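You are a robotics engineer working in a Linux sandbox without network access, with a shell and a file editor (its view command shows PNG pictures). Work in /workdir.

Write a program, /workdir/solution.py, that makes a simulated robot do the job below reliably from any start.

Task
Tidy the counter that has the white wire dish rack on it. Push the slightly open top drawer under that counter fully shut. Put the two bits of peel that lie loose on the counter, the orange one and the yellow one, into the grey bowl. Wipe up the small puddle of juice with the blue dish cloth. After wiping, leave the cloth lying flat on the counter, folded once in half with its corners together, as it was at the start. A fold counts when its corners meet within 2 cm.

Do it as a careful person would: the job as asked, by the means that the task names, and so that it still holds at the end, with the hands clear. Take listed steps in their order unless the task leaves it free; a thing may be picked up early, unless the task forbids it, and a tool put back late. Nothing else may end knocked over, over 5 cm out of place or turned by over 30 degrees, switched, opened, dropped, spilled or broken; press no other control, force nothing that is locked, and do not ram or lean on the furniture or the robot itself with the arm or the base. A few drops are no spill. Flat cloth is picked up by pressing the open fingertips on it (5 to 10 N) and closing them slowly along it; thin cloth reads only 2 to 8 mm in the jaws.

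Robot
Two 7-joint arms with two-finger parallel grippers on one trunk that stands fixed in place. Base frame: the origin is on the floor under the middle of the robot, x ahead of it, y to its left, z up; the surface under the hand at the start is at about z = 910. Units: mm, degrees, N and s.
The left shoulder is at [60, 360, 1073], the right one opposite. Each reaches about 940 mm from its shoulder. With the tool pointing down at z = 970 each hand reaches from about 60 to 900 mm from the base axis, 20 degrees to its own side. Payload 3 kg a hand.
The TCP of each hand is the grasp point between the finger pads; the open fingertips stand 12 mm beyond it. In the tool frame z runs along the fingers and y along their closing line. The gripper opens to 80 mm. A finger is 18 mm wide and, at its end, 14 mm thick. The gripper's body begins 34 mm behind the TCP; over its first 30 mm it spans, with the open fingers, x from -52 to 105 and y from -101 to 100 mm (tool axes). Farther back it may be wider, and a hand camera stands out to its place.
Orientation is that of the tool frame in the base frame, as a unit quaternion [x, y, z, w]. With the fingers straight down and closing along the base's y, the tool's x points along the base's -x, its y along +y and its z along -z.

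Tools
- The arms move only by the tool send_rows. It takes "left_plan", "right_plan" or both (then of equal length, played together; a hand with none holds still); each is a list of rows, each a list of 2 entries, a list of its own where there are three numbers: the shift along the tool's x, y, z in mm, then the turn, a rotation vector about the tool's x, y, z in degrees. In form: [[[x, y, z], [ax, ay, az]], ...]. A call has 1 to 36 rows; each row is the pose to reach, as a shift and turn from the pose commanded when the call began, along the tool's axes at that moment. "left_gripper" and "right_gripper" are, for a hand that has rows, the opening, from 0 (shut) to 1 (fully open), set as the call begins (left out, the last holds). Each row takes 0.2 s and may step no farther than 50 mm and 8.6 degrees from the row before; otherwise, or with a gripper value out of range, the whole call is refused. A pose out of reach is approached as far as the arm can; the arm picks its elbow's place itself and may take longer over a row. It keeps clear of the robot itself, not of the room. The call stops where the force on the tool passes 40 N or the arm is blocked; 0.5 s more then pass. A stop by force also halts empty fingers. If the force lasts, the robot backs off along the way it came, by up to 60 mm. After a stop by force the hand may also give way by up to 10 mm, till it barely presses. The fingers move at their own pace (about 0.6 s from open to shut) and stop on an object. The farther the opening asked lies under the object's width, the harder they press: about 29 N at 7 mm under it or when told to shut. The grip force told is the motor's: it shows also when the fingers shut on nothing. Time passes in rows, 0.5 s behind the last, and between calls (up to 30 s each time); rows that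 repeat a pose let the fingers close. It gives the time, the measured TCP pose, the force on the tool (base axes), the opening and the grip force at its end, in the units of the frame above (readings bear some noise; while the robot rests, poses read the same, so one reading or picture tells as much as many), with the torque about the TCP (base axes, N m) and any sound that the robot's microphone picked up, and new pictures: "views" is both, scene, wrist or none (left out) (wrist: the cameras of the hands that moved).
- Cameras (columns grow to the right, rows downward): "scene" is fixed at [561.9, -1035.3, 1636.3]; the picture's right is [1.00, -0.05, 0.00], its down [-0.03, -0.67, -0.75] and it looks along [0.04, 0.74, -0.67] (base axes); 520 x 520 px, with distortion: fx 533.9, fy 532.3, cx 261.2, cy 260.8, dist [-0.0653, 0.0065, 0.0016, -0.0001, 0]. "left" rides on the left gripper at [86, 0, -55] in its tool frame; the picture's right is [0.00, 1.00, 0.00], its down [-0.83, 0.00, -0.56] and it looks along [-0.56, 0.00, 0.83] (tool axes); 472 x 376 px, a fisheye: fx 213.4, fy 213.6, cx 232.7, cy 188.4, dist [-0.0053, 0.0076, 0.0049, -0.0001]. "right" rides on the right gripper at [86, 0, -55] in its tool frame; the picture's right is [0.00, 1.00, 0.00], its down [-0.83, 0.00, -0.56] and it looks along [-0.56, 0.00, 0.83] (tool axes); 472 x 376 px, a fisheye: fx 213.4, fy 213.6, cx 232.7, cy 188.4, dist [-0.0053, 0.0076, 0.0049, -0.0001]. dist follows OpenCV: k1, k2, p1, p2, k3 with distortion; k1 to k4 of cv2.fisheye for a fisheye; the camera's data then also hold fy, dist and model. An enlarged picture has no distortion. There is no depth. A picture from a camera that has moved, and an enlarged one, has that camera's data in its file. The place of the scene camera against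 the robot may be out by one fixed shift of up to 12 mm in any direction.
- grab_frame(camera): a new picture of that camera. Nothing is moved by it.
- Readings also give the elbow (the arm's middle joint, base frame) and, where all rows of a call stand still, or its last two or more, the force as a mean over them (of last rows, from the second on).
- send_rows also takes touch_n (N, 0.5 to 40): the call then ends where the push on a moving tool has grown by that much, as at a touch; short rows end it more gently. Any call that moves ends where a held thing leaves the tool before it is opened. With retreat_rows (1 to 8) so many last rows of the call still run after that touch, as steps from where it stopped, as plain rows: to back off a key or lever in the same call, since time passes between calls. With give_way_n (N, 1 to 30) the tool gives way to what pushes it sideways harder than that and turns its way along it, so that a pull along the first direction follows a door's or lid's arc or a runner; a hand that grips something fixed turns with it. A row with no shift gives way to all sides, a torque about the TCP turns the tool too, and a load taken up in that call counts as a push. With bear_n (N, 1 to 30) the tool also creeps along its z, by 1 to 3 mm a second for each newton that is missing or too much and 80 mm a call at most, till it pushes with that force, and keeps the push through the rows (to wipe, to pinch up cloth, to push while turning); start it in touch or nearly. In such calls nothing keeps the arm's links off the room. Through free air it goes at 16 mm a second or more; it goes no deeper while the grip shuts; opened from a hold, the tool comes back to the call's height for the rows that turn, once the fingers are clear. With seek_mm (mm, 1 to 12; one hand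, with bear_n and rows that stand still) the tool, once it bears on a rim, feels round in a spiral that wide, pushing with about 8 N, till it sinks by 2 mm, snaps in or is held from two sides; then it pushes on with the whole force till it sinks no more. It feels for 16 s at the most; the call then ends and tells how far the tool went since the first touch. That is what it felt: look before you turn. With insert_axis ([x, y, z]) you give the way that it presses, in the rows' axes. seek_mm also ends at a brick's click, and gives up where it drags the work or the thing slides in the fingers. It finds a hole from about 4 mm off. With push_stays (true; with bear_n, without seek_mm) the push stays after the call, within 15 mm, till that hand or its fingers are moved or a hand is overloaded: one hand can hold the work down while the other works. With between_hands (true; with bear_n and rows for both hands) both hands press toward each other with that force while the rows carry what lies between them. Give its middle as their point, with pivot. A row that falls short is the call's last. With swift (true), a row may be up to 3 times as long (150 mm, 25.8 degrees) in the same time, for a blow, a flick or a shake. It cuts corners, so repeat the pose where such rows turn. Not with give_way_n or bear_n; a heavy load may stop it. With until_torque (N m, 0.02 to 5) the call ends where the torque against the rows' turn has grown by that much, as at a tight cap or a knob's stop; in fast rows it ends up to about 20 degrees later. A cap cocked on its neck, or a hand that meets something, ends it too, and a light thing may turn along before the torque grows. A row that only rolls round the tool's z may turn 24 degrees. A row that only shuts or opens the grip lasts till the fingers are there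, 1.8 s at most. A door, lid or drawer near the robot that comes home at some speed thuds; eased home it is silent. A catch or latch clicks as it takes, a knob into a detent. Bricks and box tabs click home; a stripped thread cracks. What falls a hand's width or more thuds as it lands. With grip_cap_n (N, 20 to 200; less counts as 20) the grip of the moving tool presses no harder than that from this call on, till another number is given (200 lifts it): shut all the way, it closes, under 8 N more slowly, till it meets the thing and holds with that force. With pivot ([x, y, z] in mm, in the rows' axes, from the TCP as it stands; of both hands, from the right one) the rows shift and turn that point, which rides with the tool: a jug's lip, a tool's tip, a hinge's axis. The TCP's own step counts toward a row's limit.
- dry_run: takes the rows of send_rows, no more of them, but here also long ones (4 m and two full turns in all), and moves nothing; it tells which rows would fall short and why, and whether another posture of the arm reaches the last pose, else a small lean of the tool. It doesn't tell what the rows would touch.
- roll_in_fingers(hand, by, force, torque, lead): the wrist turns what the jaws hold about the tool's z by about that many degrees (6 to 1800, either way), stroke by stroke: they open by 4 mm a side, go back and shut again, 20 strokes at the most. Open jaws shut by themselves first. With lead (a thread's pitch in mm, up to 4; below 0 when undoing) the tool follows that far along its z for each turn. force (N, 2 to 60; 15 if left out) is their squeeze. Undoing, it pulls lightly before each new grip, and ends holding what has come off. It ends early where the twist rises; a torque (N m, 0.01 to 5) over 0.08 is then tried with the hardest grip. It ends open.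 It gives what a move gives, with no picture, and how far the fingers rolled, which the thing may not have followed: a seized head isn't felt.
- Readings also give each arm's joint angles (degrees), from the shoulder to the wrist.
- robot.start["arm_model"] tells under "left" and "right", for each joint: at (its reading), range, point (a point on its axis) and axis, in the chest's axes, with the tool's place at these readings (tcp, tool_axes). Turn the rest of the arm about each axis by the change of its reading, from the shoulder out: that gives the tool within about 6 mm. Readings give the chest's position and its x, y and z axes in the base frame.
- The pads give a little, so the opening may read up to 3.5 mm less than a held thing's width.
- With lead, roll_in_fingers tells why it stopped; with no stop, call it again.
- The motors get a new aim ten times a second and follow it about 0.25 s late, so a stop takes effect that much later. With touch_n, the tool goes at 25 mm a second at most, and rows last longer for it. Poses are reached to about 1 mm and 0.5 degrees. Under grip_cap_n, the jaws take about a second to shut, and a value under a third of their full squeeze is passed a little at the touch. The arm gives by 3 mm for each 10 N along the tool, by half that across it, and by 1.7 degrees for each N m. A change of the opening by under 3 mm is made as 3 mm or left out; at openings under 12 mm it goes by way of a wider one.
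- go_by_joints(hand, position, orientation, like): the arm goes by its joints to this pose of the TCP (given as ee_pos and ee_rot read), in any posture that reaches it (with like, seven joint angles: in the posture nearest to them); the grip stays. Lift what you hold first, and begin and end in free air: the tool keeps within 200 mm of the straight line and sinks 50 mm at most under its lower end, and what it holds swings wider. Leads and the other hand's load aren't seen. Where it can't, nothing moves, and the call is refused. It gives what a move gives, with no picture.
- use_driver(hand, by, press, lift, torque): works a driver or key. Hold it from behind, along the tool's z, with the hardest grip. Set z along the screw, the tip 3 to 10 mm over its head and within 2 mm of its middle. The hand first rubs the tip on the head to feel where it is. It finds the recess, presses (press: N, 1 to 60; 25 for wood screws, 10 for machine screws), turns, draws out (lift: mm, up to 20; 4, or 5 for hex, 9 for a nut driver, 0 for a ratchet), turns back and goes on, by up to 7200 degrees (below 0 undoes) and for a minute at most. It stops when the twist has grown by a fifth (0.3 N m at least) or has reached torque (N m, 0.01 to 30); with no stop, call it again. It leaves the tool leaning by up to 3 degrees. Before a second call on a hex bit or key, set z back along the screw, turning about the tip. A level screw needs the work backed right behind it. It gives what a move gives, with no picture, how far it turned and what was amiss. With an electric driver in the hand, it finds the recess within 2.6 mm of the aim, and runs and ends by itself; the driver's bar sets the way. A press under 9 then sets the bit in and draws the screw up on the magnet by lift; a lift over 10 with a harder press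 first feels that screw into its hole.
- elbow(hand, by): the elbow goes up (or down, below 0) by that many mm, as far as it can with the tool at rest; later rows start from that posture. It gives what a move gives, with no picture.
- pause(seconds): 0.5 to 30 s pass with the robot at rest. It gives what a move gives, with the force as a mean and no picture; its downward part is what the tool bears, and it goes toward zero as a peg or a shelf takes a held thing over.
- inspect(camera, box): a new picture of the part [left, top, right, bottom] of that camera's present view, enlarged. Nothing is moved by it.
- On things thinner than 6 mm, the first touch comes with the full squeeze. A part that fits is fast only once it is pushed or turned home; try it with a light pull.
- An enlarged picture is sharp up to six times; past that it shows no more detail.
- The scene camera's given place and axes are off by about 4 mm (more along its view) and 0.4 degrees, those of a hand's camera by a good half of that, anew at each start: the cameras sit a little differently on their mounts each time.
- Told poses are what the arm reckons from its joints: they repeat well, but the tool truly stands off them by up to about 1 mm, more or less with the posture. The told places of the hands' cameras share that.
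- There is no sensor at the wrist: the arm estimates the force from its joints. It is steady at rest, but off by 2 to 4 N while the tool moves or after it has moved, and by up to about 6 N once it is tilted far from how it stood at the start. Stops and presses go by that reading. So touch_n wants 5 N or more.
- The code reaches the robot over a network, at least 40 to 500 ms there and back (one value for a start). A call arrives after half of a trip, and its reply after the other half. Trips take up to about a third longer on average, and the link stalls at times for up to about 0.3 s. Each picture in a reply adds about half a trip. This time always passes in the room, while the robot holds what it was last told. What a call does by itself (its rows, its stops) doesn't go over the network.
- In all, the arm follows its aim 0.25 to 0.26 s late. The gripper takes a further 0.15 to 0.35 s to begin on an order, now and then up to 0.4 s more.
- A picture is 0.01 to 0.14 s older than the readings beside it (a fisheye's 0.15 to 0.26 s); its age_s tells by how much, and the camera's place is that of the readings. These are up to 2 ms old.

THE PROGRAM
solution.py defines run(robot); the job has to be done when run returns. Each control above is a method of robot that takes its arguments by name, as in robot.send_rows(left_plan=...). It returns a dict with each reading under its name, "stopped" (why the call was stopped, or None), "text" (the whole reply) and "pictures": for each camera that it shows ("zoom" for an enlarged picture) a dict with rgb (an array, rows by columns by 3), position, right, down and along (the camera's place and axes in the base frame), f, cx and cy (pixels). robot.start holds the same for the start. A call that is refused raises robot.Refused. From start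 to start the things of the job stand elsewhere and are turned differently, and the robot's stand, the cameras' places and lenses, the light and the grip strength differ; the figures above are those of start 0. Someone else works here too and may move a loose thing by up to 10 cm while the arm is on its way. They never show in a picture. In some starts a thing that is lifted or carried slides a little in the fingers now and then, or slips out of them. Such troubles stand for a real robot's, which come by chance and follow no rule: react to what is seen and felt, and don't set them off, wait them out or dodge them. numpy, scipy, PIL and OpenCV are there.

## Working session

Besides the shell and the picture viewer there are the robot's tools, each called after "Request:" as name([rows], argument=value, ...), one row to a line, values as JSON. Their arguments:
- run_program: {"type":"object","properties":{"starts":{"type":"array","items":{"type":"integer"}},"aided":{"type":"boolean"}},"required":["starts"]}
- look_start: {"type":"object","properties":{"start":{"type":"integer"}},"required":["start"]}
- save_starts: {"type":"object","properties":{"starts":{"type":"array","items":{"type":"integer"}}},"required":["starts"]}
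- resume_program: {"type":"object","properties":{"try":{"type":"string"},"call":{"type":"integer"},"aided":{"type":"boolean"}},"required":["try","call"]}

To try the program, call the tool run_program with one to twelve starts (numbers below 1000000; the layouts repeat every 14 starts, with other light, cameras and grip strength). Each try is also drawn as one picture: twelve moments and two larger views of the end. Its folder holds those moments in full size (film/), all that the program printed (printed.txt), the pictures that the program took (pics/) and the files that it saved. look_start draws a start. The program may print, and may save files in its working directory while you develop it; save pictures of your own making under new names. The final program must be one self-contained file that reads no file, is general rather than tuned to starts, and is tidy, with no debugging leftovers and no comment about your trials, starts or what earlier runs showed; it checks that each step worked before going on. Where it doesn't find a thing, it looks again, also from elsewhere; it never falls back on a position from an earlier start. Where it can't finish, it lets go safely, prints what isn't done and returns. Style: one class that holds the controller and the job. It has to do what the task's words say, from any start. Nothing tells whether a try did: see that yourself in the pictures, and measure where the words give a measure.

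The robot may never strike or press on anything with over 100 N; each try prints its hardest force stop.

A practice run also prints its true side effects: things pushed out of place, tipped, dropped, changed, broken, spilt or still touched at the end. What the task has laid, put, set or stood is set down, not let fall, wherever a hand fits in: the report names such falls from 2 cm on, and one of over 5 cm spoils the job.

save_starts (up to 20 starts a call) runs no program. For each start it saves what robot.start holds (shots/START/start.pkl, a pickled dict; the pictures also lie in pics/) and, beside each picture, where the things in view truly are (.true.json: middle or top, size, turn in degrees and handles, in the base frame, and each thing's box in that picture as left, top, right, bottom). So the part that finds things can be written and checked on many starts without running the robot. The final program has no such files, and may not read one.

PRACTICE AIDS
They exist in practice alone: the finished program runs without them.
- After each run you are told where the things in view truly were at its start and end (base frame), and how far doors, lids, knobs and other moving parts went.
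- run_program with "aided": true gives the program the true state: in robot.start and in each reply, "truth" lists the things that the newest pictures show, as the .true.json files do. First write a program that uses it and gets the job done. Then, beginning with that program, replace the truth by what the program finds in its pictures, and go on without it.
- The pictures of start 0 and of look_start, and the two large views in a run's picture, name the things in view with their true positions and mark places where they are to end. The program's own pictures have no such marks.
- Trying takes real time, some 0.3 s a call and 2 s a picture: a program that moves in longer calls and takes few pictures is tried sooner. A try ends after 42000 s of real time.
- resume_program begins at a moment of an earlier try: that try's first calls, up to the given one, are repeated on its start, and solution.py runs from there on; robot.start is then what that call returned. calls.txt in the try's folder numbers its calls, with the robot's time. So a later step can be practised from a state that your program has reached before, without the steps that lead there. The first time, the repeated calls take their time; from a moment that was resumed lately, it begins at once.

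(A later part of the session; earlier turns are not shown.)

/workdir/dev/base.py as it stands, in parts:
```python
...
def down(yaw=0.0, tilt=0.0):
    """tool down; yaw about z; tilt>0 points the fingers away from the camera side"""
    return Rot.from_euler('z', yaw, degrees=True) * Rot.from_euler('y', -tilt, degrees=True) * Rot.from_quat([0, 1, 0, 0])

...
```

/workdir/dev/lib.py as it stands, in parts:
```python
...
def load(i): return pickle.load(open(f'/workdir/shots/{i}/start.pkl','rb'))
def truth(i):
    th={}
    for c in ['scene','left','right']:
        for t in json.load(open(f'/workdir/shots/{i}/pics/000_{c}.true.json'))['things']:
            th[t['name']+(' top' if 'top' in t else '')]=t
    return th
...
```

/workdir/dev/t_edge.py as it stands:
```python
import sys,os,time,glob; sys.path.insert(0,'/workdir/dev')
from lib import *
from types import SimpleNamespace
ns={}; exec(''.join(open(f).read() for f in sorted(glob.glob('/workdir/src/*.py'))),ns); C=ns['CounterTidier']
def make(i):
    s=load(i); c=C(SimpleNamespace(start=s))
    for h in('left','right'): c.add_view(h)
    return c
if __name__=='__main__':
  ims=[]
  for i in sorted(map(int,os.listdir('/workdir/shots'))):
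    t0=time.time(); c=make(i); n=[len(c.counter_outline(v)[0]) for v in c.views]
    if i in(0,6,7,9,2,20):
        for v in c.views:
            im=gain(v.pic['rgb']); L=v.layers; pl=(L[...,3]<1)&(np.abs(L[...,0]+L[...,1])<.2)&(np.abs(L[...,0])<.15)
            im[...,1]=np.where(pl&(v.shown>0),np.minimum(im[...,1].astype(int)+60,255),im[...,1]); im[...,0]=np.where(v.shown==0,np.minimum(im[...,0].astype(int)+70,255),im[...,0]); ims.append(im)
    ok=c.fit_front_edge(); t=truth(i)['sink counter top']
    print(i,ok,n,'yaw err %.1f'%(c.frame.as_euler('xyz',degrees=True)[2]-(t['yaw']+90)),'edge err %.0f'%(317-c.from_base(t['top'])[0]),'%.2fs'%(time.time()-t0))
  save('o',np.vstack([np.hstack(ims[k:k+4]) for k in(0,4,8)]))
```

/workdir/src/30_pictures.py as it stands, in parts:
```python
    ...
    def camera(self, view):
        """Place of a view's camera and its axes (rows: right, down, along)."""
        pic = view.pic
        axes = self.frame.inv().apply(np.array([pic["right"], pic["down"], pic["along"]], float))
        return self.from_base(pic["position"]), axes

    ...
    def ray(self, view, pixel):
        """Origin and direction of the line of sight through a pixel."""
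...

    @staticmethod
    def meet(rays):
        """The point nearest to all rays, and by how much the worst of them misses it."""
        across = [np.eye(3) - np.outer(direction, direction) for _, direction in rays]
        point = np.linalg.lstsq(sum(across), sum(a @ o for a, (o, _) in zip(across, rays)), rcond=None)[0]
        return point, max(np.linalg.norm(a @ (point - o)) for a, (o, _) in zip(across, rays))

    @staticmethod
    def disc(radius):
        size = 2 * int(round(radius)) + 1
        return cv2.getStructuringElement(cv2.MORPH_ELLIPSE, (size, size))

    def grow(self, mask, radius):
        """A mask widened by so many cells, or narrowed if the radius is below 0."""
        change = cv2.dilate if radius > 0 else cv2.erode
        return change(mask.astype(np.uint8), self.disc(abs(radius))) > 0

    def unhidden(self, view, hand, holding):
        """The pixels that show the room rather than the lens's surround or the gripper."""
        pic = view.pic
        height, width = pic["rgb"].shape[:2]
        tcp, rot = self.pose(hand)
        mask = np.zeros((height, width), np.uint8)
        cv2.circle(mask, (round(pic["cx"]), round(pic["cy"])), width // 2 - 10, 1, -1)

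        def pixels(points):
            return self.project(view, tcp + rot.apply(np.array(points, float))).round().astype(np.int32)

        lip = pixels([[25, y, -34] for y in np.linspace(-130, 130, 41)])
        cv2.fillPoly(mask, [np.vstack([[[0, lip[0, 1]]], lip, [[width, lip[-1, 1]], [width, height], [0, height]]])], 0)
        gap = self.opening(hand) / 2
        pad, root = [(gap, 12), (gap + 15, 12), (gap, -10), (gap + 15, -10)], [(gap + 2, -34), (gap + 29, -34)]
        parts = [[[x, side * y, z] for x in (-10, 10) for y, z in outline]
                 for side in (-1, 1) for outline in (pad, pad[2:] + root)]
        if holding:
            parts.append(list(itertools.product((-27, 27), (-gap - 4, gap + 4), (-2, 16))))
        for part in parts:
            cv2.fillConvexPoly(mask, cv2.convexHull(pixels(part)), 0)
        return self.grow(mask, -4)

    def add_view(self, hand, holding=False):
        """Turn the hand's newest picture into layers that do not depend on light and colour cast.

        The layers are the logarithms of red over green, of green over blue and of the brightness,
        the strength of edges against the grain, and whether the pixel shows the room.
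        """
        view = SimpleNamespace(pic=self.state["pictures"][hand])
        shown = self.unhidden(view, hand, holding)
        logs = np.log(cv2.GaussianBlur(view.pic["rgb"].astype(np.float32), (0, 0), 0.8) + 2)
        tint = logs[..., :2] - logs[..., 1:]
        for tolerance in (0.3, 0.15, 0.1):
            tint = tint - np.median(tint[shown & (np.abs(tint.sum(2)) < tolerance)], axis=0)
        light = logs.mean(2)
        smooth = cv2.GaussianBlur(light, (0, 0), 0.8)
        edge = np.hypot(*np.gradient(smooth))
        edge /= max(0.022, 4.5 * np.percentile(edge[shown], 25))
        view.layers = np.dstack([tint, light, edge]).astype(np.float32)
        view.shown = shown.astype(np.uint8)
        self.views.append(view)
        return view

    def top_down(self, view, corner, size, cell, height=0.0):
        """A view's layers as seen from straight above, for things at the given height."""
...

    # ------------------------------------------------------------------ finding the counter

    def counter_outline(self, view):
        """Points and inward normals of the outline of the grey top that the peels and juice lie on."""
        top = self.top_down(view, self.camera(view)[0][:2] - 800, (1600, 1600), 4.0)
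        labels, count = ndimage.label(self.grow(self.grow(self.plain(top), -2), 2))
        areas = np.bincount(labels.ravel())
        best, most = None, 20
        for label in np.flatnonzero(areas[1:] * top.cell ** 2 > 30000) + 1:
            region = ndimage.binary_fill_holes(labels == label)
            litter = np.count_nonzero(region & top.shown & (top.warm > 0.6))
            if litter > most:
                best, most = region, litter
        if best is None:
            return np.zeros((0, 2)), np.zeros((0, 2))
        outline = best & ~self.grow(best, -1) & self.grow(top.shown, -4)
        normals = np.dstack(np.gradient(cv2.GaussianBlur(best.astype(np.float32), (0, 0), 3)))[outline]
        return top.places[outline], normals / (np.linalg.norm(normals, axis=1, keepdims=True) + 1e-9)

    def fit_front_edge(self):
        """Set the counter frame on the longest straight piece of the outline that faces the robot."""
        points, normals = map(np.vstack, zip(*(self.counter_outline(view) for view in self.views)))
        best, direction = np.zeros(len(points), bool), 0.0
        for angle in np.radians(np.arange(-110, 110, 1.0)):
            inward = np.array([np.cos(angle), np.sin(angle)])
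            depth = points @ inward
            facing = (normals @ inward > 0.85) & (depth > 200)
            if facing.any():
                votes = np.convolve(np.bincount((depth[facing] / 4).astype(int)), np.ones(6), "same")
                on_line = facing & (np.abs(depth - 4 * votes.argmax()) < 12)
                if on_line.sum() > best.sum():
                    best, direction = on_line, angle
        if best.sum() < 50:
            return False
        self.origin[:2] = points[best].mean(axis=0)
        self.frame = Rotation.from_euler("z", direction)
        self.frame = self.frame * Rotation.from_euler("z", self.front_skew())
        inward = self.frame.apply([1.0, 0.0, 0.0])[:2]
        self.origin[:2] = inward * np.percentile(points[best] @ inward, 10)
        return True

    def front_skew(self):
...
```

View /workdir/view/o.png

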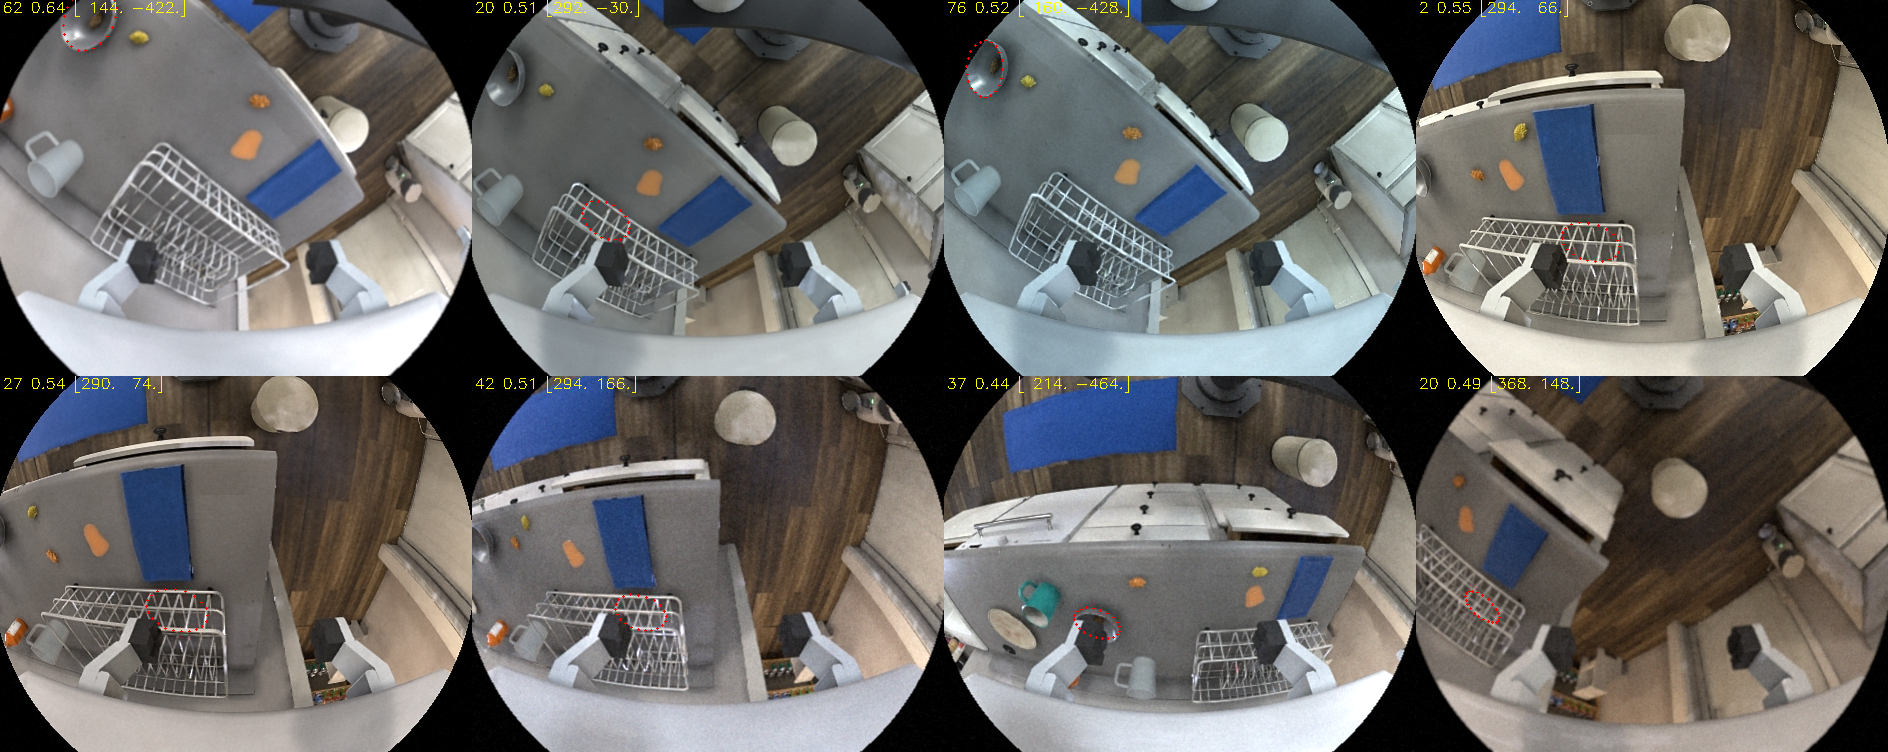

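```bash
cd /workdir && cat > src/10_head.py <<'E'
"""Tidy the counter: shut the drawer, put the peels into the bowl, wipe up the juice.

The hands' cameras first find the counter's front edge. From then on all places are in the
counter frame (u, v, h), in mm: u runs from that edge into the counter, v along the edge and
h up from the counter's top. Angles are in degrees. One hand works while the other is parked.
"""
import itertools
from types import SimpleNamespace

import cv2
import numpy as np
from scipy import ndimage
from scipy.spatial.transform import Rotation

HANDS = ("left", "right")
PEELS = ("orange peel", "yellow peel")
UP = np.array([0.0, 0.0, 1.0])
INWARD = np.array([1.0, 0.0, 0.0])
FINGERS_DOWN = Rotation.from_quat([0, 1, 0, 0])
MOST_ROWS = 36

# The gripper; its parts are boxes (x, y and z ranges) in the tool frame.
FULL_OPENING = 80.0
FINGERTIP = 12.0
HAND_PARTS = (
    ((-23, 23), (-101, 101), (-60, -34)),
    ((-32, 32), (-101, 101), (-125, -70)),
    ((-52, -25), (-16, 16), (-96, -52)),
    ((70, 105), (-16, 16), (-80, -42)),
    ((-50, 50), (-50, 50), (-310, -130)),
)

# Sizes of the room and its things.
NOMINAL_TOP = 910.0
COUNTER_DEPTH = 480.0
CUPBOARD_U, CUPBOARD_H = 300.0, 450.0
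TALL_THING = 135.0
FLAT_THING = 14.0
CLOTH_HEIGHT = 7.0
BOWL_RADIUS, BOWL_HEIGHT = 63.5, 46.0
KNOB_STANDS_OUT = 21.0

# The map of the counter's top: its corner, its size and the side of a cell.
MAP_CORNER, MAP_SIZE, MAP_CELL = np.array([-90.0, -900.0]), np.array([630.0, 1800.0]), 3.0

# Heights of the TCP. At LOOK_H, up to LOOK_U, the hand clears both the things and the cupboards.
LOOK_U, LOOK_H = 190.0, 160.0
HOVER_H = 110.0
CARRY_H = 74.0
CLOSE_H = 50.0
RELEASE_H = 36.0

# Where the hand stands in front of the counter to look at the drawers and to turn level.
FRONT_U, FRONT_H = -190.0, 190.0
PUSH_TILT = 75.0
PUSH_POSTURES = ([50, 40, 10, 125, -125, 80, -105], [10, 40, 20, 120, -120, 70, 0], [-20, 60, 60, 120, -130, 70, 0])

# The most crowding (see CounterTidier.crowding) that a pose of the hand may have.
TOO_CROWDED = 0.55


class CounterTidier:
    """The controller of both arms, and the job. A step that can't go on raises RuntimeError."""

    def __init__(self, robot):
        self.robot = robot
        self.state = robot.start
        self.origin = np.array([0.0, 0.0, NOMINAL_TOP])
        self.frame = Rotation.identity()
        self.span = (0.0, 0.0)
        self.top_felt = False
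        self.parked = set()
        self.holding = None
        self.views = []
        self.things = {}
E
cat > src/20_frame.py <<'E'

    # ------------------------------------------------------------------ frames and reach

    def to_base(self, point):
        return self.origin + self.frame.apply(np.array(point, float))

    def from_base(self, point):
        return self.frame.inv().apply(np.array(point, float) - self.origin)

    def pose(self, hand):
        rot = self.frame.inv() * Rotation.from_quat(self.state[f"{hand}_ee_rot"])
        return self.from_base(self.state[f"{hand}_ee_pos"]), rot

    def opening(self, hand):
        return self.state[f"{hand}_grip_width"]

    @staticmethod
    def heading(angle):
        return np.array([np.cos(np.radians(angle)), np.sin(np.radians(angle))])

    @staticmethod
    def upright(yaw, tilt=0.0):
        """Fingers down, the camera looking towards yaw; tilt swings the fingers that way too."""
        return Rotation.from_euler("yz", [-tilt, yaw], degrees=True) * FINGERS_DOWN

    def shoulder(self, hand):
        point = self.robot.start["arm_model"][hand]["point"][0]
        return self.from_base(self.state["chest position"] + point @ np.array(self.state["chest axes"]))

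    def bearing(self, hand, place):
        """Direction and distance from a shoulder to a place, seen from above."""
        way = place[:2] - self.shoulder(hand)[:2]
        return np.degrees(np.arctan2(way[1], way[0])), np.linalg.norm(way)

    def handier(self, *places):
        """The hand that has to stretch or fold least to work at all these places."""
        return min(HANDS, key=lambda hand: max(abs(self.bearing(hand, place)[1] - 520) for place in places))

    def arm(self, hand, angles):
        """TCP, tool axes, joint places and joint axes at these joint angles, in the chest's axes."""
        model = self.robot.start["arm_model"][hand]
        turn, shift, places, axes = np.eye(3), np.zeros(3), [], []
        for point, axis, change in zip(np.array(model["point"]), np.array(model["axis"]), angles - model["at"]):
            places.append(turn @ point + shift)
            axes.append(turn @ axis)
            joint = cv2.Rodrigues(axis * np.radians(change))[0]
            turn, shift = turn @ joint, shift + turn @ (point - joint @ point)
        return turn @ model["tcp"] + shift, turn @ np.transpose(model["tool_axes"]), np.array(places), np.array(axes)

    def posture(self, hand, point, rot, seed):
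        """Joint angles near the seed for a pose and how far they stay from their limits (0: out of reach)."""
        chest = np.array(self.state["chest axes"])
        goal = chest @ (self.to_base(point) - self.state["chest position"])
        goal_axes = chest @ (self.frame * rot).as_matrix()
        low, high = np.transpose(self.robot.start["arm_model"][hand]["range"])
        angles = np.array(seed, float)
        for _ in range(30):
            tcp, tool_axes, places, axes = self.arm(hand, angles)
            error = np.append((goal - tcp) / 300, cv2.Rodrigues(goal_axes @ tool_axes.T)[0])
            size = np.linalg.norm(error)
            if size < 0.002:
                return angles, min(np.min(angles - low), np.min(high - angles))
            jacobian = np.vstack([np.cross(axes, tcp - places).T / 300, axes.T])
            change = jacobian.T @ np.linalg.solve(jacobian @ jacobian.T + 0.003 * np.eye(6), error * min(1, 0.4 / size))
            angles = np.clip(angles + np.degrees(change), low, high)
        return angles, 0.0

    def reaches(self, hand, rot, *points):
        """Whether an arm, elbow up, reaches these points with some length and joint travel to spare."""
        for point in points:
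            direction, _ = self.bearing(hand, point)
            farther = point + np.append(12 * self.heading(direction), 0)
            if self.posture(hand, farther, rot, self.elbow_up(hand, point, rot))[1] < 8:
                return False
        return True

    def elbow_up(self, hand, point, rot):
        """Rough joint angles of the usual posture for a pose with the fingers down."""
        direction, distance = self.bearing(hand, point)
        gaze = rot.apply([-1.0, 0.0, 0.0])
        twist = (direction - np.degrees(np.arctan2(gaze[1], gaze[0])) + 180) % 360 - 180
        side = 1 if hand == "right" else -1
        swing = side * (direction + self.frame.as_euler("xyz", degrees=True)[2])
        return np.array([swing, (distance - 520) / 8, 0, 190 - distance / 6, 0, 90, side * twist])

    # ------------------------------------------------------------------ moving

    def path(self, hand, waypoints, step):
        """Poses from the present one through the waypoints, at most a step and 8 degrees apart."""
        point, rot = self.pose(hand)
        poses = []
        for goal, goal_rot in waypoints:
            shift, turn = goal - point, (rot.inv() * goal_rot).as_rotvec(degrees=True)
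            count = int(max(np.linalg.norm(shift) / step, np.linalg.norm(turn) / 8)) + 1
            poses += [(point + part * shift, rot * Rotation.from_rotvec(part * turn, degrees=True))
                      for part in np.arange(1, count + 1) / count]
            point, rot = np.array(goal, float), goal_rot
        return poses

    def rows(self, hand, poses):
        point, rot = self.pose(hand)
        return [[rot.inv().apply(goal - point).tolist(), (rot.inv() * goal_rot).as_rotvec(degrees=True).tolist()]
                for goal, goal_rot in poses]

    def send(self, hand, waypoints, step=40.0, rest=0, opening=None, **options):
        """Play the waypoints, then rest for so many rows. Returns why the hand stopped short, or None."""
        self.parked.discard(hand)
        poses = self.path(hand, waypoints, step)
        poses += poses[-1:] * rest
        if opening is not None:
            options[f"{hand}_gripper"] = min(opening / FULL_OPENING, 1.0)
        for first in range(0, len(poses), MOST_ROWS):
            plan = self.rows(hand, poses[first:first + MOST_ROWS])
            self.state = self.robot.send_rows(**{f"{hand}_plan": plan}, **options)
            if self.state["stopped"]:
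                break
        return self.state["stopped"]

    def move(self, hand, *waypoints, look=False, **options):
        """Go through the waypoints and check the arrival. With look, survey the counter from there."""
        if look:
            options.update(views="wrist", rest=1)
        stopped = self.send(hand, waypoints, **options)
        if stopped or np.linalg.norm(self.pose(hand)[0] - waypoints[-1][0]) > 10:
            raise RuntimeError(f"the {hand} hand did not arrive ({stopped or 'out of reach'})")
        if look:
            self.survey(self.add_view(hand))

    def lower(self, hand, place, height, force=5.0):
        """Lower the hand over a place till it touches something. Returns whether it did."""
        _, rot = self.pose(hand)
        here = self.pose(hand)[0][2]
        waypoints = [(np.append(place, here - 4), rot), (np.append(place, height), rot)]
        return bool(self.send(hand, waypoints, step=3.5, touch_n=force))

    def move_by_joints(self, hand, point, rot, like):
        self.parked.discard(hand)
        self.state = self.robot.go_by_joints(hand=hand, position=self.to_base(point).tolist(),
                                             orientation=(self.frame * rot).as_quat().tolist(), like=like.tolist())
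        if self.state["stopped"]:
            raise RuntimeError(f"the {hand} arm could not change its posture ({self.state['stopped']})")

    def way_up(self, hand):
        """Waypoints that lift a hand to where it can travel freely."""
        point, rot = self.pose(hand)
        waypoints = [(np.append(point[:2], HOVER_H), rot)] if point[2] < HOVER_H else []
        if point[2] < LOOK_H - 10:
            waypoints.append((np.array([min(point[0], LOOK_U), point[1], LOOK_H]), rot))
        return waypoints

    def park(self, hand):
        """Put a hand, open, high in front of its own shoulder and out of the other arm's way."""
        if hand not in self.parked:
            yaw = (15 if hand == "left" else -15) - self.frame.as_euler("xyz", degrees=True)[2]
            point = np.append(self.shoulder(hand)[:2] + 350 * self.heading(yaw), 260.0)
            if self.way_up(hand):
                self.move(hand, *self.way_up(hand))
            self.move(hand, (point, self.upright(yaw)), step=48, opening=FULL_OPENING)
            self.parked.add(hand)

    def make_way_for(self, hand):
        self.park("left" if hand == "right" else "right")
E
python3 - <<'E'
s=open('/workdir/src/30_pictures.py').read()
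s=s.replace("def unhidden(self, view, hand, holding):","def unhidden(self, view, hand):").replace("        if holding:\n","        if hand == self.holding:\n")
s=s.replace("def add_view(self, hand, holding=False):","def add_view(self, hand):").replace("self.unhidden(view, hand, holding)","self.unhidden(view, hand)")
s=s.replace("""        labels, count = ndimage.label(self.grow(self.grow(self.plain(top), -2), 2))
        areas = np.bincount(labels.ravel())
        best, most = None, 20
        for label in np.flatnonzero(areas[1:] * top.cell ** 2 > 30000) + 1:
            region = ndimage.binary_fill_holes(labels == label)
""","""        best, most = None, 20
        for region in map(ndimage.binary_fill_holes, self.grey_areas(top, 30000)):
""")
a=s.index("    @staticmethod\n    def plain(top):"); b=s.index("    # ------------------------------------------------------------------ finding the counter")
s=s[:a]+'''    @staticmethod
    def patches(top, mask, smallest):
        """The connected parts of a mask that cover at least so many square mm."""
        labels, _ = ndimage.label(mask & top.shown)
        areas = np.bincount(labels.ravel())[1:] * top.cell ** 2
        return [labels == label for label in np.flatnonzero(areas >= smallest) + 1]

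    def grey_areas(self, top, smallest):
        """The patches of a top-down map that are smooth and grey."""
        plain = top.shown & (top.edge < 1) & (np.abs(top.warm) < 0.2) & (np.abs(top.red) < 0.15)
        return self.patches(top, self.grow(self.grow(plain, -2), 2), smallest)

'''+s[b:]
s=s.replace("""        self.origin[:2] = inward * np.percentile(points[best] @ inward, 10)
""","""        self.origin[:2] = inward * np.percentile(points[best] @ inward, 10)
        self.span = np.percentile(points[best] @ [-inward[1], inward[0]], [2, 98])
""")
s+='''
    def find_counter(self):
        """Set the counter frame from the hands' first pictures, or else from views to either side."""
        for hand in HANDS:
            self.add_view(hand)
        glances = itertools.product((0, 35, -35), HANDS)
        while not self.fit_front_edge():
            yaw, hand = next(glances, (None, None))
            if hand is None:
                raise RuntimeError("the counter was not found")
            point = np.append(self.shoulder(hand)[:2] + 430 * self.heading(yaw), 320.0)
            self.send(hand, [(point, self.upright(yaw))], rest=1, views="wrist")
            self.add_view(hand)
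        for view in self.views:
            self.survey(view)
'''
open('/workdir/src/30_pictures.py','w').write(s)
E
cat > src/40_things.py <<'E'

    # ------------------------------------------------------------------ finding the things

    def describe(self, view, top, patch, height):
        """Middle, direction and size of a patch of the counter's map, for a thing of this height."""
        eye, _ = self.camera(view)
        shrink = 1 - height / eye[2]
        points = eye[:2] + (top.places[patch] - eye[:2]) * shrink
        centre = points.mean(axis=0)
        _, _, axes = np.linalg.svd(points - centre, full_matrices=False)
        size = np.ptp(np.percentile(points @ axes.T, [1, 99], axis=0), axis=0) + top.cell / 2
        return SimpleNamespace(centre=centre, points=points, size=size, view=view, patch=patch,
                               angle=np.degrees(np.arctan2(axes[0, 1], axes[0, 0])),
                               area=len(points) * (top.cell * shrink) ** 2)

    @staticmethod
    def peel_kind(red, warm):
        """Index into PEELS: orange has much more red over green than yellow has."""
        return np.where(red > 0.25 * warm, 0, 1)

    def find_flat_things(self, view, top, bare):
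        """The cloth, the juice and the peels on the bare counter, as far as the view shows them whole."""
        whole = self.grow(top.shown, -1)
        found = {}
        for patch in self.patches(top, (top.red < -0.18) & (top.yellow < -0.27), 12000):
            if whole[patch].all() and bare[self.grow(patch, 7) & ~patch].mean() > 0.2:
                found["cloth"] = self.describe(view, top, patch, CLOTH_HEIGHT)
        for patch in self.patches(top, top.warm > 0.42, 350):
            ring = self.grow(patch, 7) & ~self.grow(patch, 3) & top.shown
            if not whole[patch].all() or np.count_nonzero(ring & bare) <= 0.35 * ring.sum():
                continue
            light = top.light - np.median(top.light[ring & bare])
            if patch.sum() * top.cell ** 2 > 2000 and np.median(top.yellow[patch] - light[patch]) < 0.42:
                found["juice"] = self.describe(view, top, patch, 0.0)
                patch = max(self.patches(top, patch & (top.yellow - light > 0.5), 500), key=np.sum, default=None)
            if patch is not None and np.median(light[patch]) > -0.45:
                peel = self.describe(view, top, patch, FLAT_THING / 2)
                if peel.area < 2400 and 0 < peel.centre[0] < COUNTER_DEPTH - 50:
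                    found[PEELS[self.peel_kind(np.median(top.red[patch]), np.median(top.warm[patch]))]] = peel
        return found

    def find_bowl(self, view):
        """The grey ring of the bowl's size, at the height of its rim and in smooth surroundings, or None."""
        if self.camera(view)[0][2] < BOWL_HEIGHT + 45:
            return None
        top = self.top_down(view, MAP_CORNER, MAP_SIZE, 2.0, BOWL_HEIGHT)
        du, dv = np.gradient(cv2.GaussianBlur(top.light, (0, 0), 0.8))
        weight = self.grow(top.shown, -2) / (du ** 2 + dv ** 2 + 0.02 ** 2)
        u, v = np.mgrid[-48:49, -48:49] * top.cell
        twice = 2 * np.arctan2(v, u)

        def round_ring(layer, factor=1.0, radius=BOWL_RADIUS, width=2.5):
            ring = np.exp(-((np.hypot(u, v) - radius) / width) ** 2)
            return cv2.filter2D(layer.astype(np.float32), -1, factor * ring / ring.sum(), borderType=cv2.BORDER_CONSTANT)

        roundness = round_ring((du ** 2 - dv ** 2) * weight, np.cos(twice)) + round_ring(2 * du * dv * weight, np.sin(twice))
        roundness /= np.maximum(round_ring(weight > 0), 0.6)
        coloured = round_ring(top.shown & ((np.abs(top.warm) > 0.3) | (np.abs(top.red) > 0.25)))
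        cluttered = round_ring(top.shown & (top.edge > 1.5), radius=BOWL_RADIUS + 20, width=8)
        depth = top.places[..., 0]
        roundness[(coloured > 0.2) | (cluttered > 0.25) | (depth < 30) | (depth > COUNTER_DEPTH - 80)] = 0
        peak = np.unravel_index(roundness.argmax(), roundness.shape)
        if roundness[peak] < 0.42:
            return None
        centre = top.places[peak]
        inside = np.linalg.norm(top.places - centre, axis=2) < BOWL_RADIUS
        return SimpleNamespace(centre=centre, points=top.places[inside], view=view, score=roundness[peak], clutter=cluttered[peak])

    def behind_bowl(self, view, top):
        """The cells of the counter's map that the bowl covers or hides in this view."""
        covered = np.zeros_like(top.shown)
        eye, _ = self.camera(view)
        if "bowl" in self.things and eye[2] > BOWL_HEIGHT + 20:
            for height in np.linspace(0, BOWL_HEIGHT, 4):
                sight = eye[:2] + (top.places - eye[:2]) * (1 - height / eye[2])
                covered |= np.linalg.norm(sight - self.things["bowl"].centre, axis=2) < BOWL_RADIUS - 0.3 * (BOWL_HEIGHT - height)
        return covered

    def survey(self, view):
        """Note the things that a view shows, and where it shows that nothing tall stands."""
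        top = self.top_down(view, MAP_CORNER, MAP_SIZE, MAP_CELL)
        bare = sum(self.grey_areas(top, 12000), np.zeros_like(top.shown))
        bowl = self.find_bowl(view)
        if bowl:
            self.things["bowl"] = bowl
        covered = self.behind_bowl(view, top)
        low = bare | self.grow(covered, 5)
        for name, thing in self.find_flat_things(view, top, bare & ~covered).items():
            low |= self.grow(thing.patch, 5)
            partly_covered = name == "juice" and name in self.things and thing.area < 0.85 * self.things[name].area
            if covered[thing.patch].mean() < 0.5 and not partly_covered:
                self.things[name] = thing
        view.maps = top.shown & (self.camera(view)[0][2] > LOOK_H)
        view.low = low & view.maps

    def sees(self, name):
        """Whether the newest view shows that thing."""
        return name in self.things and self.things[name].view is self.views[-1]

    def look_at(self, hand, place):
        """Survey the counter from above a place, or from as near to that as the hand reaches."""
        self.make_way_for(hand)
        direction, _ = self.bearing(hand, place)
        rot = self.upright(direction / 2)
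        for back in range(0, 400, 35):
            u, v = place - back * self.heading(direction)
            point = np.array([min(u, LOOK_U), v, LOOK_H])
            if self.reaches(hand, rot, point):
                self.move(hand, *self.way_up(hand), (point, rot), look=True)
                return

    def find(self, name, hand=None):
        """Get a close view of a thing: where it was last seen, or else all along the counter."""
        last = [self.things[name].centre] if name in self.things else []
        row = [np.array([LOOK_U / 2, v]) for v in np.linspace(self.span[0], self.span[1] - 150, 4)]
        row.sort(key=lambda place: abs(place[1] - (last[0][1] if last else np.mean(self.span))))
        for place in last + row:
            self.look_at(hand or self.handier(place), place)
            if self.sees(name) and np.linalg.norm(self.things[name].centre - place) > 50:
                place = self.things[name].centre
                self.look_at(hand or self.handier(place), place)
            if self.sees(name):
                return self.things[name]
        raise RuntimeError(f"the {name} was not found")

    # ------------------------------------------------------------------ keeping clear

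    @staticmethod
    def cells(points):
        index = np.clip((points[:, :2] - MAP_CORNER) / MAP_CELL, 0, MAP_SIZE / MAP_CELL - 1)
        return tuple(index.round().astype(int).T)

    def obstacles(self, *leave_out):
        """For tall things, the bowl and flat things: a map of the distance, the height and the room wanted.

        Any part of the counter that the latest views don't show to be low counts as a tall thing.
        """
        shape = self.views[0].low.shape
        low, sightings = np.zeros(shape, bool), np.zeros(shape, int)
        for view in reversed(self.views):
            low |= view.low & (sightings < 3)
            sightings += view.maps
        low[:int((25 - MAP_CORNER[0]) / MAP_CELL)] = True
        bowl, flat = np.zeros((2, *shape), bool)
        for name, thing in self.things.items():
            footprint = np.zeros(shape, bool)
            footprint[self.cells(thing.points)] = True
            low |= self.grow(footprint, 5)
            if name not in leave_out + ("juice",):
                (bowl if name == "bowl" else flat)[footprint] = True
        tall = self.grow(self.grow(~low, -3), 3)
        return [(MAP_CELL * cv2.distanceTransform((~mask).astype(np.uint8), cv2.DIST_L2, 5), height, wanted)
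                for mask, height, wanted in ((tall, TALL_THING, 45), (bowl, BOWL_HEIGHT, 15), (flat, FLAT_THING, 10))]

    @staticmethod
    def hand_shape(opening):
        """Points spread over the gripper and the wrist, in the tool frame."""
        gap = opening / 2
        fingers = [((-9, 9), side * np.array([gap, gap + thick]), length)
                   for side in (-1, 1) for thick, length in ((14, (-10, FINGERTIP)), (27, (-34, -22)))]
        return np.vstack([list(itertools.product(*(np.linspace(a, b, int(abs(b - a) / 22) + 2) for a, b in box)))
                          for box in (*HAND_PARTS, *fingers)])

    def crowding(self, obstacles, shape, point, rot):
        """0 where the hand has all the room it wants; each kind of obstacle that it touches adds 1."""
        body = point + rot.apply(shape)
        cells = self.cells(body)
        gaps = [np.hypot(distance[cells], np.maximum(body[:, 2] - height, 0)).min() / wanted
                for distance, height, wanted in obstacles]
        gaps.append(np.hypot(np.maximum(CUPBOARD_U - body[:, 0], 0), np.maximum(CUPBOARD_H - body[:, 2], 0)).min() / 20)
        return np.sum(np.maximum(1 - np.array(gaps), 0) ** 2)

    def best_reachable(self, hand, choices, purpose):
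        """The cheapest choice that has room and whose points are in reach, also from above."""
        for choice in sorted(choices, key=lambda choice: choice.cost + 3 * choice.crowding):
            above = np.append(choice.points[0][:2], HOVER_H)
            if choice.crowding < TOO_CROWDED and self.reaches(hand, choice.rot, above, *choice.points):
                return choice
        raise RuntimeError(f"the {hand} hand has no room or reach to {purpose}")
E
cat > src/50_drawer.py <<'E'

    # ------------------------------------------------------------------ the drawer

    def knob_rays(self, view):
        """Lines of sight to the small dark spots on bright ground."""
        light = view.layers[..., 2]
        ground = cv2.morphologyEx(light, cv2.MORPH_CLOSE, self.disc(10))
        bright = np.percentile(light[view.shown > 0], 70)
        dark = (ground - light > 0.75) & (ground > bright - 0.1) & (view.shown > 0)
        _, _, stats, centres = cv2.connectedComponentsWithStats(dark.astype(np.uint8))
        return [self.ray(view, centre) for (_, _, width, height, area), centre in zip(stats[1:], centres[1:])
                if 12 < area < 400 and max(width, height) < 2.5 * min(width, height) and area > 0.35 * width * height]

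    def locate_knobs(self, hand, middle):
        """The knobs under the counter, from two views to either side of v = middle."""
        self.make_way_for(hand)
        sights = []
        for v in sorted((middle - 100, middle + 100), key=lambda v: abs(v - self.pose(hand)[0][1])):
            self.move(hand, (np.array([FRONT_U, v, LOOK_H]), self.upright(0)), look=True)
            sights.append(self.knob_rays(self.views[-1]))
        crossings = [self.meet(pair) for pair in itertools.product(*sights)]
        return [point for point, miss in crossings if miss < 3.5 and -140 < point[0] < 60 and -600 < point[2] < -70]

    @staticmethod
    def stands_out(knob, knobs):
        """By how much a knob stands in front of the others, or None if no others are seen."""
        others = [other[0] for other in knobs if np.linalg.norm(other - knob) > 60]
        return np.median(others) - knob[0] if others else None

    def find_open_drawer(self):
        """The knob of the top row that stands out, by how much, and the hand and place that saw it."""
        for middle in (0.0, 200.0, -200.0):
            hand = self.handier(np.array([FRONT_U, middle - 100]), np.array([FRONT_U, middle + 100]))
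            knobs = self.locate_knobs(hand, middle)
            for knob in sorted(knobs, key=lambda knob: knob[0]):
                travel = self.stands_out(knob, knobs)
                if knob[2] > -220 and travel is not None and travel > 12:
                    return knob, travel, hand, middle
        raise RuntimeError("no open top drawer was found")

    def plan_push(self, knob, travel):
        """Arm, posture and way for pushing beside the knob, with the hand level under the counter's edge."""
        shut = knob[0] + travel + KNOB_STANDS_OUT - FINGERTIP - 3
        plans = []
        for hand, side, roll, seed in itertools.product(HANDS, (-85, 85, -45, 45), (-90, 90), PUSH_POSTURES):
            rot = self.upright(0, PUSH_TILT) * Rotation.from_euler("z", roll, degrees=True)
            v, h = knob[1] + side, knob[2] - 28
            way = np.array([[FRONT_U, v, FRONT_H], [FRONT_U + 40, v, h + 150], [knob[0] - 50, v, h], [shut, v, h]])
            angles, margins = seed, []
            for point in way[::-1]:
                angles, margin = self.posture(hand, point, rot, angles)
                margins.append(margin)
                if not margin:
                    break
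            plans.append(SimpleNamespace(hand=hand, rot=rot, way=way, like=angles, margin=min(margins)))
        return sorted((plan for plan in plans if plan.margin > 5), key=lambda plan: -plan.margin)

    def push_home(self, plan):
        """Push slowly, and harder only while the drawer stops short, then press it home."""
        shut = plan.way[-1]
        for force in (10, 20, 32):
            stopped = self.send(plan.hand, [(shut + 25 * INWARD, plan.rot)], step=4, touch_n=force)
            if not stopped or self.pose(plan.hand)[0][0] > shut[0] - 8:
                break
        self.send(plan.hand, [(self.pose(plan.hand)[0] + 8 * INWARD, plan.rot)], step=1.5, touch_n=max(force, 18))

    def push_drawer(self, plan):
        """Turn the hand level above the counter's height, dive to the drawer, push, and come back."""
        hand = plan.hand
        waypoints = [(point, plan.rot) for point in plan.way[:-1]]
        top = plan.way[0], self.upright(0)
        self.make_way_for(hand)
        self.move(hand, top, opening=0)
        usual = np.array(self.state[f"{hand}_joint angles"])
        self.move_by_joints(hand, *waypoints[0], plan.like)
        try:
            self.move(hand, *waypoints[1:])
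            self.push_home(plan)
        finally:
            height = self.pose(hand)[0][2]
            self.move(hand, *[waypoint for waypoint in waypoints[::-1] if waypoint[0][2] > height - 20])
            self.move_by_joints(hand, *top, usual)

    def shut_drawer(self):
        knob, travel, observer, middle = self.find_open_drawer()
        for attempt in range(3):
            plans = self.plan_push(knob, travel)
            if not plans:
                raise RuntimeError("the drawer is out of reach")
            self.push_drawer(plans[min(attempt, len(plans) - 1)])
            knobs = self.locate_knobs(observer, middle)
            knob = next((other for other in knobs if np.linalg.norm(other[1:] - knob[1:]) < 30), None)
            travel = None if knob is None else self.stands_out(knob, knobs)
            if travel is None:
                raise RuntimeError("the drawer was pushed, but its knob was not seen again")
            if travel < 6:
                return
        raise RuntimeError("the drawer is still open")
E
cat > dev/t_things.py <<'E'
from t_edge import *
TN={'orange peel':'orange peel','yellow peel':'lemon rind','cloth':'dish cloth','bowl':'scrap bowl'}
def full_truth(i):
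    T={}
    for j in range(i%14,80,14):
        if os.path.exists(f'/workdir/shots/{j}'): T.update(truth(j))
    T.update(truth(i)); return T
def ready(i):
    c=C(SimpleNamespace(start=load(i))); c.find_counter(); return c
if __name__=='__main__':
  for i in sorted(map(int,os.listdir('/workdir/shots'))):
    c=make(i); c.fit_front_edge(); T=full_truth(i); out=[]; t0=time.time()
    for v in c.views:
        b=c.find_bowl(v)
        if b is None: out.append(' '*16); continue
        e=np.linalg.norm(b.centre-c.from_base(T['scrap bowl']['centre'])[:2]) if 'scrap bowl' in T else -1
        out.append(f'b{e:4.0f} {b.score:.2f} {b.clutter:.2f} ')
    print(f'{i:2}','|'.join(out),end='\n' if i%3==2 else '')
E
cd dev && python3 t_things.py; cat > t_drawer.py <<'E'
from t_things import *
for i in (0,1,2,6,7,11):
    c=ready(i); T=full_truth(i); k=c.from_base(T['towel cabinet top drawer']['handles'][0])
    t0=time.time(); P=c.plan_push(k,60); print(i,k.round(),len(P),'%.1fs'%(time.time()-t0),c.span.round())
    for p in P[:4]:
        q=p.like; qs=[]
        for w in p.way: q,m=c.posture(p.hand,w,p.rot,q); qs.append(q)
        el=[c.from_base(c.arm(p.hand,q)[2][3]+[0,0,1073]).round().tolist() for q in (qs[0],qs[-1])]
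        print('   ',p.hand,round(p.margin),(p.way[0][1]-k[1]).round(),p.rot.apply([1,0,0]).round(),p.like.round(),qs[-1].round(),el)
E
python3 t_drawer.py
```

```text
 0                 |b  10 0.77 0.03  1 b   3 0.61 0.11 |b   8 0.78 0.04  2                 |b   3 0.76 0.00 
 3 b   2 0.43 0.09 |b   8 0.79 0.04  4                 |b   6 0.81 0.24  5 b  16 0.66 0.16 |b   7 0.79 0.02 
 6                 |b  -1 0.43 0.01  7                 |b   9 0.77 0.15  8 b   5 0.64 0.14 |b   6 0.79 0.02 
 9 b  16 0.61 0.03 |b   4 0.83 0.12 10 b  22 0.61 0.18 |b   8 0.75 0.11 11 b   7 0.42 0.09 |b   3 0.78 0.02 
12 b   9 0.63 0.13 |b   6 0.81 0.02 13                 |b   7 0.81 0.11 14 b   7 0.49 0.15 |b   6 0.82 0.12 
15 b  27 0.65 0.19 |b   7 0.74 0.09 16                 |b   6 0.79 0.02 17 b  10 0.71 0.17 |b   5 0.80 0.10 
18 b   9 0.61 0.21 |b   4 0.51 0.24 19 b   7 0.75 0.10 |b   8 0.76 0.06 20                 |b  -1 0.43 0.03 
21 b   7 0.71 0.16 |b   4 0.79 0.01 22 b  13 0.65 0.06 |b   8 0.76 0.05 23 b  14 0.63 0.02 |b   2 0.75 0.12 
24 b  10 0.60 0.20 |b   7 0.75 0.14 25                 |b   5 0.75 0.06 26                 |b  11 0.67 0.08 
27                 |b   7 0.73 0.10 28                 |b   4 0.81 0.08 29 b  14 0.63 0.07 |b   8 0.79 0.05 
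30 b  17 0.69 0.21 |b   4 0.78 0.09 31                 |b   5 0.74 0.01 32                 |b   7 0.74 0.23 
33 b   3 0.73 0.08 |b   6 0.86 0.10 34                 |                35 b   6 0.45 0.11 |b   8 0.85 0.14 
36 b  13 0.50 0.11 |b   8 0.75 0.03 37 b  12 0.63 0.13 |b  16 0.44 0.07 38 b  11 0.63 0.20 |b   6 0.80 0.10 
39 b   4 0.65 0.07 |b  10 0.71 0.10 40                 |b   8 0.76 0.03 41 b   8 0.69 0.14 |b   5 0.79 0.06 
42                 |b   3 0.79 0.05 43 b  11 0.61 0.02 |b   6 0.79 0.12 44 b  19 0.57 0.16 |b   7 0.76 0.07 
45 b  10 0.64 0.19 |b   8 0.77 0.07 46 b  11 0.57 0.25 |b   4 0.62 0.25 47 b   6 0.66 0.09 |b   8 0.76 0.02 
48                 |                49                 |b  14 0.79 0.07 50 b  16 0.69 0.13 |b   7 0.78 0.03 
53 b  14 0.68 0.24 |b  13 0.62 0.04 
62                 |b  -1 0.62 0.06 
76                 |b  -1 0.51 0.10 0 [ -43.  128. -132.] 35 0.3s [-753.   79.]
    right 38 -45.0 [-0.  1. -0.] [  47.   -5.   21.  136.  -91.   63. -142.] [  40.   54.    9.  101. -127.   64. -115.] [[-508.0, -304.0, 485.0], [-294.0, -154.0, 280.0]]
    right 36 -45.0 [-0.  1. -0.] [  42.   -5.   26.  136.  -91.   62. -142.] [  36.   55.   13.  101. -129.   66. -117.] [[-511.0, -304.0, 485.0], [-285.0, -164.0, 279.0]]
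    right 36 45.0 [-0.  1. -0.] [  49.    9.   25.  119.  -91.   71. -145.] [  44.   63.   12.   84. -120.   63. -125.] [[-463.0, -242.0, 463.0], [-303.0, -125.0, 233.0]]
    right 35 45.0 [-0.  1. -0.] [  44.   10.   31.  119.  -91.   72. -145.] [  41.   64.   16.   84. -123.   65. -127.] [[-459.0, -244.0, 462.0], [-294.0, -133.0, 231.0]]
1 [ -52.   80. -132.] 39 0.3s [-956.   18.]
    right 41 45.0 [-0.  1. -0.] [  47.    2.   23.  128.  -91.   66. -143.] [  42.   58.   10.   94. -124.   64. -120.] [[-491.0, -274.0, 476.0], [-306.0, -140.0, 261.0]]
    right 39 45.0 [-0.  1. -0.] [  42.    2.   28.  128.  -91.   66. -143.] [  38.   59.   14.   94. -126.   66. -121.] [[-491.0, -275.0, 476.0], [-296.0, -149.0, 259.0]]
    right 37 85.0 [-0.  1. -0.] [  48.    8.   24.  121.  -91.   69. -144.] [  44.   62.   11.   86. -121.   64. -124.] [[-472.0, -247.0, 465.0], [-310.0, -127.0, 239.0]]
    right 36 85.0 [-0.  1. -0.] [  43.    9.   30.  121.  -92.   70. -144.] [  41.   63.   15.   86. -123.   66. -125.] [[-468.0, -248.0, 464.0], [-301.0, -135.0, 237.0]]
2 [ -41.   28. -132.] 41 0.3s [-856.  -35.]
    right 40 85.0 [-0.  1. -0.] [  48.   -0.   23.  131.  -90.   66. -142.] [  41.   57.   10.   96. -125.   64. -119.] [[-491.0, -284.0, 480.0], [-295.0, -144.0, 266.0]]
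    right 38 85.0 [-0.  1. -0.] [  42.   -0.   28.  131.  -90.   66. -142.] [  38.   58.   14.   96. -127.   66. -120.] [[-492.0, -284.0, 480.0], [-285.0, -153.0, 264.0]]
    right 37 45.0 [-0.  1. -0.] [  47.   -7.   21.  137.  -91.   62. -141.] [  39.   54.    9.  102. -128.   64. -114.] [[-512.0, -312.0, 486.0], [-291.0, -157.0, 284.0]]
    right 36 45.0 [-0.  1. -0.] [  42.   -7.   25.  137.  -91.   61. -141.] [  36.   54.   13.  103. -130.   66. -116.] [[-515.0, -310.0, 486.0], [-282.0, -167.0, 282.0]]
6 [ -27.  126. -132.] 23 0.3s [-349.   59.]
    right 33 85.0 [-0.  1. -0.] [  27.  -12.   33.  141.  -65.   87. -139.] [  15.   44.   12.  127. -109.   79. -103.] [[-308.0, -194.0, 486.0], [-142.0, 35.0, 337.0]]
    right 33 85.0 [-0.  1. -0.] [  40.  -10.   21.  140.  -66.   89. -138.] [  26.   43.    2.  127. -105.   73. -101.] [[-295.0, -190.0, 488.0], [-179.0, 48.0, 340.0]]
    right 32 85.0 [-0. -1. -0.] [ -3. -21.  60. 142. -57.  77.  37.] [ -16.   55.   40.  129. -125.   99.   69.] [[-372.0, -210.0, 472.0], [-37.0, -21.0, 295.0]]
    right 32 85.0 [-0.  1. -0.] [  -7.  -25.   64.  142.  -55.   74. -145.] [-101.  -63.  130.  127.  -77.   33. -100.] [[-391.0, -214.0, 465.0], [-387.0, 77.0, 257.0]]
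7 [ -39.   24. -132.] 40 0.2s [-428.  -35.]
    right 38 85.0 [-0.  1. -0.] [  46.    2.   19.  128.  -95.   61. -143.] [  39.   61.    8.   87. -126.   58. -121.] [[-523.0, -277.0, 476.0], [-329.0, -151.0, 244.0]]
    right 37 85.0 [-0.  1. -0.] [  42.    2.   23.  128.  -95.   62. -143.] [  37.   61.   11.   87. -128.   60. -122.] [[-522.0, -278.0, 476.0], [-323.0, -158.0, 243.0]]
    right 35 45.0 [-0.  1. -0.] [  45.   -4.   17.  134.  -96.   58. -141.] [  38.   57.    7.   94. -129.   59. -117.] [[-542.0, -302.0, 484.0], [-326.0, -164.0, 264.0]]
    left 35 -85.0 [-0. -1. -0.] [  45.   -5.   16.  136.  -96.   58. -141.] [  37.   56.    7.   96. -130.   59. -116.] [[-545.0, 308.0, 485.0], [-325.0, 165.0, 269.0]]
11 [ -48.  178. -132.] 34 0.2s [-748.  115.]
    right 40 -45.0 [-0.  1. -0.] [  48.    3.   23.  127.  -91.   67. -143.] [  42.   59.   11.   92. -123.   64. -121.] [[-486.0, -269.0, 475.0], [-303.0, -138.0, 257.0]]
    right 39 -45.0 [-0.  1. -0.] [  42.    3.   29.  127.  -91.   67. -143.] [  39.   60.   15.   92. -126.   66. -122.] [[-484.0, -270.0, 475.0], [-294.0, -146.0, 255.0]]
    right 39 -85.0 [-0.  1. -0.] [  47.   -3.   21.  134.  -91.   63. -142.] [  40.   55.   10.   99. -126.   64. -116.] [[-506.0, -297.0, 483.0], [-300.0, -150.0, 276.0]]
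    right 37 -85.0 [-0.  1. -0.] [  42.   -3.   26.  134.  -91.   63. -142.] [  37.   56.   14.   99. -128.   66. -118.] [[-507.0, -296.0, 483.0], [-290.0, -160.0, 274.0]]
```

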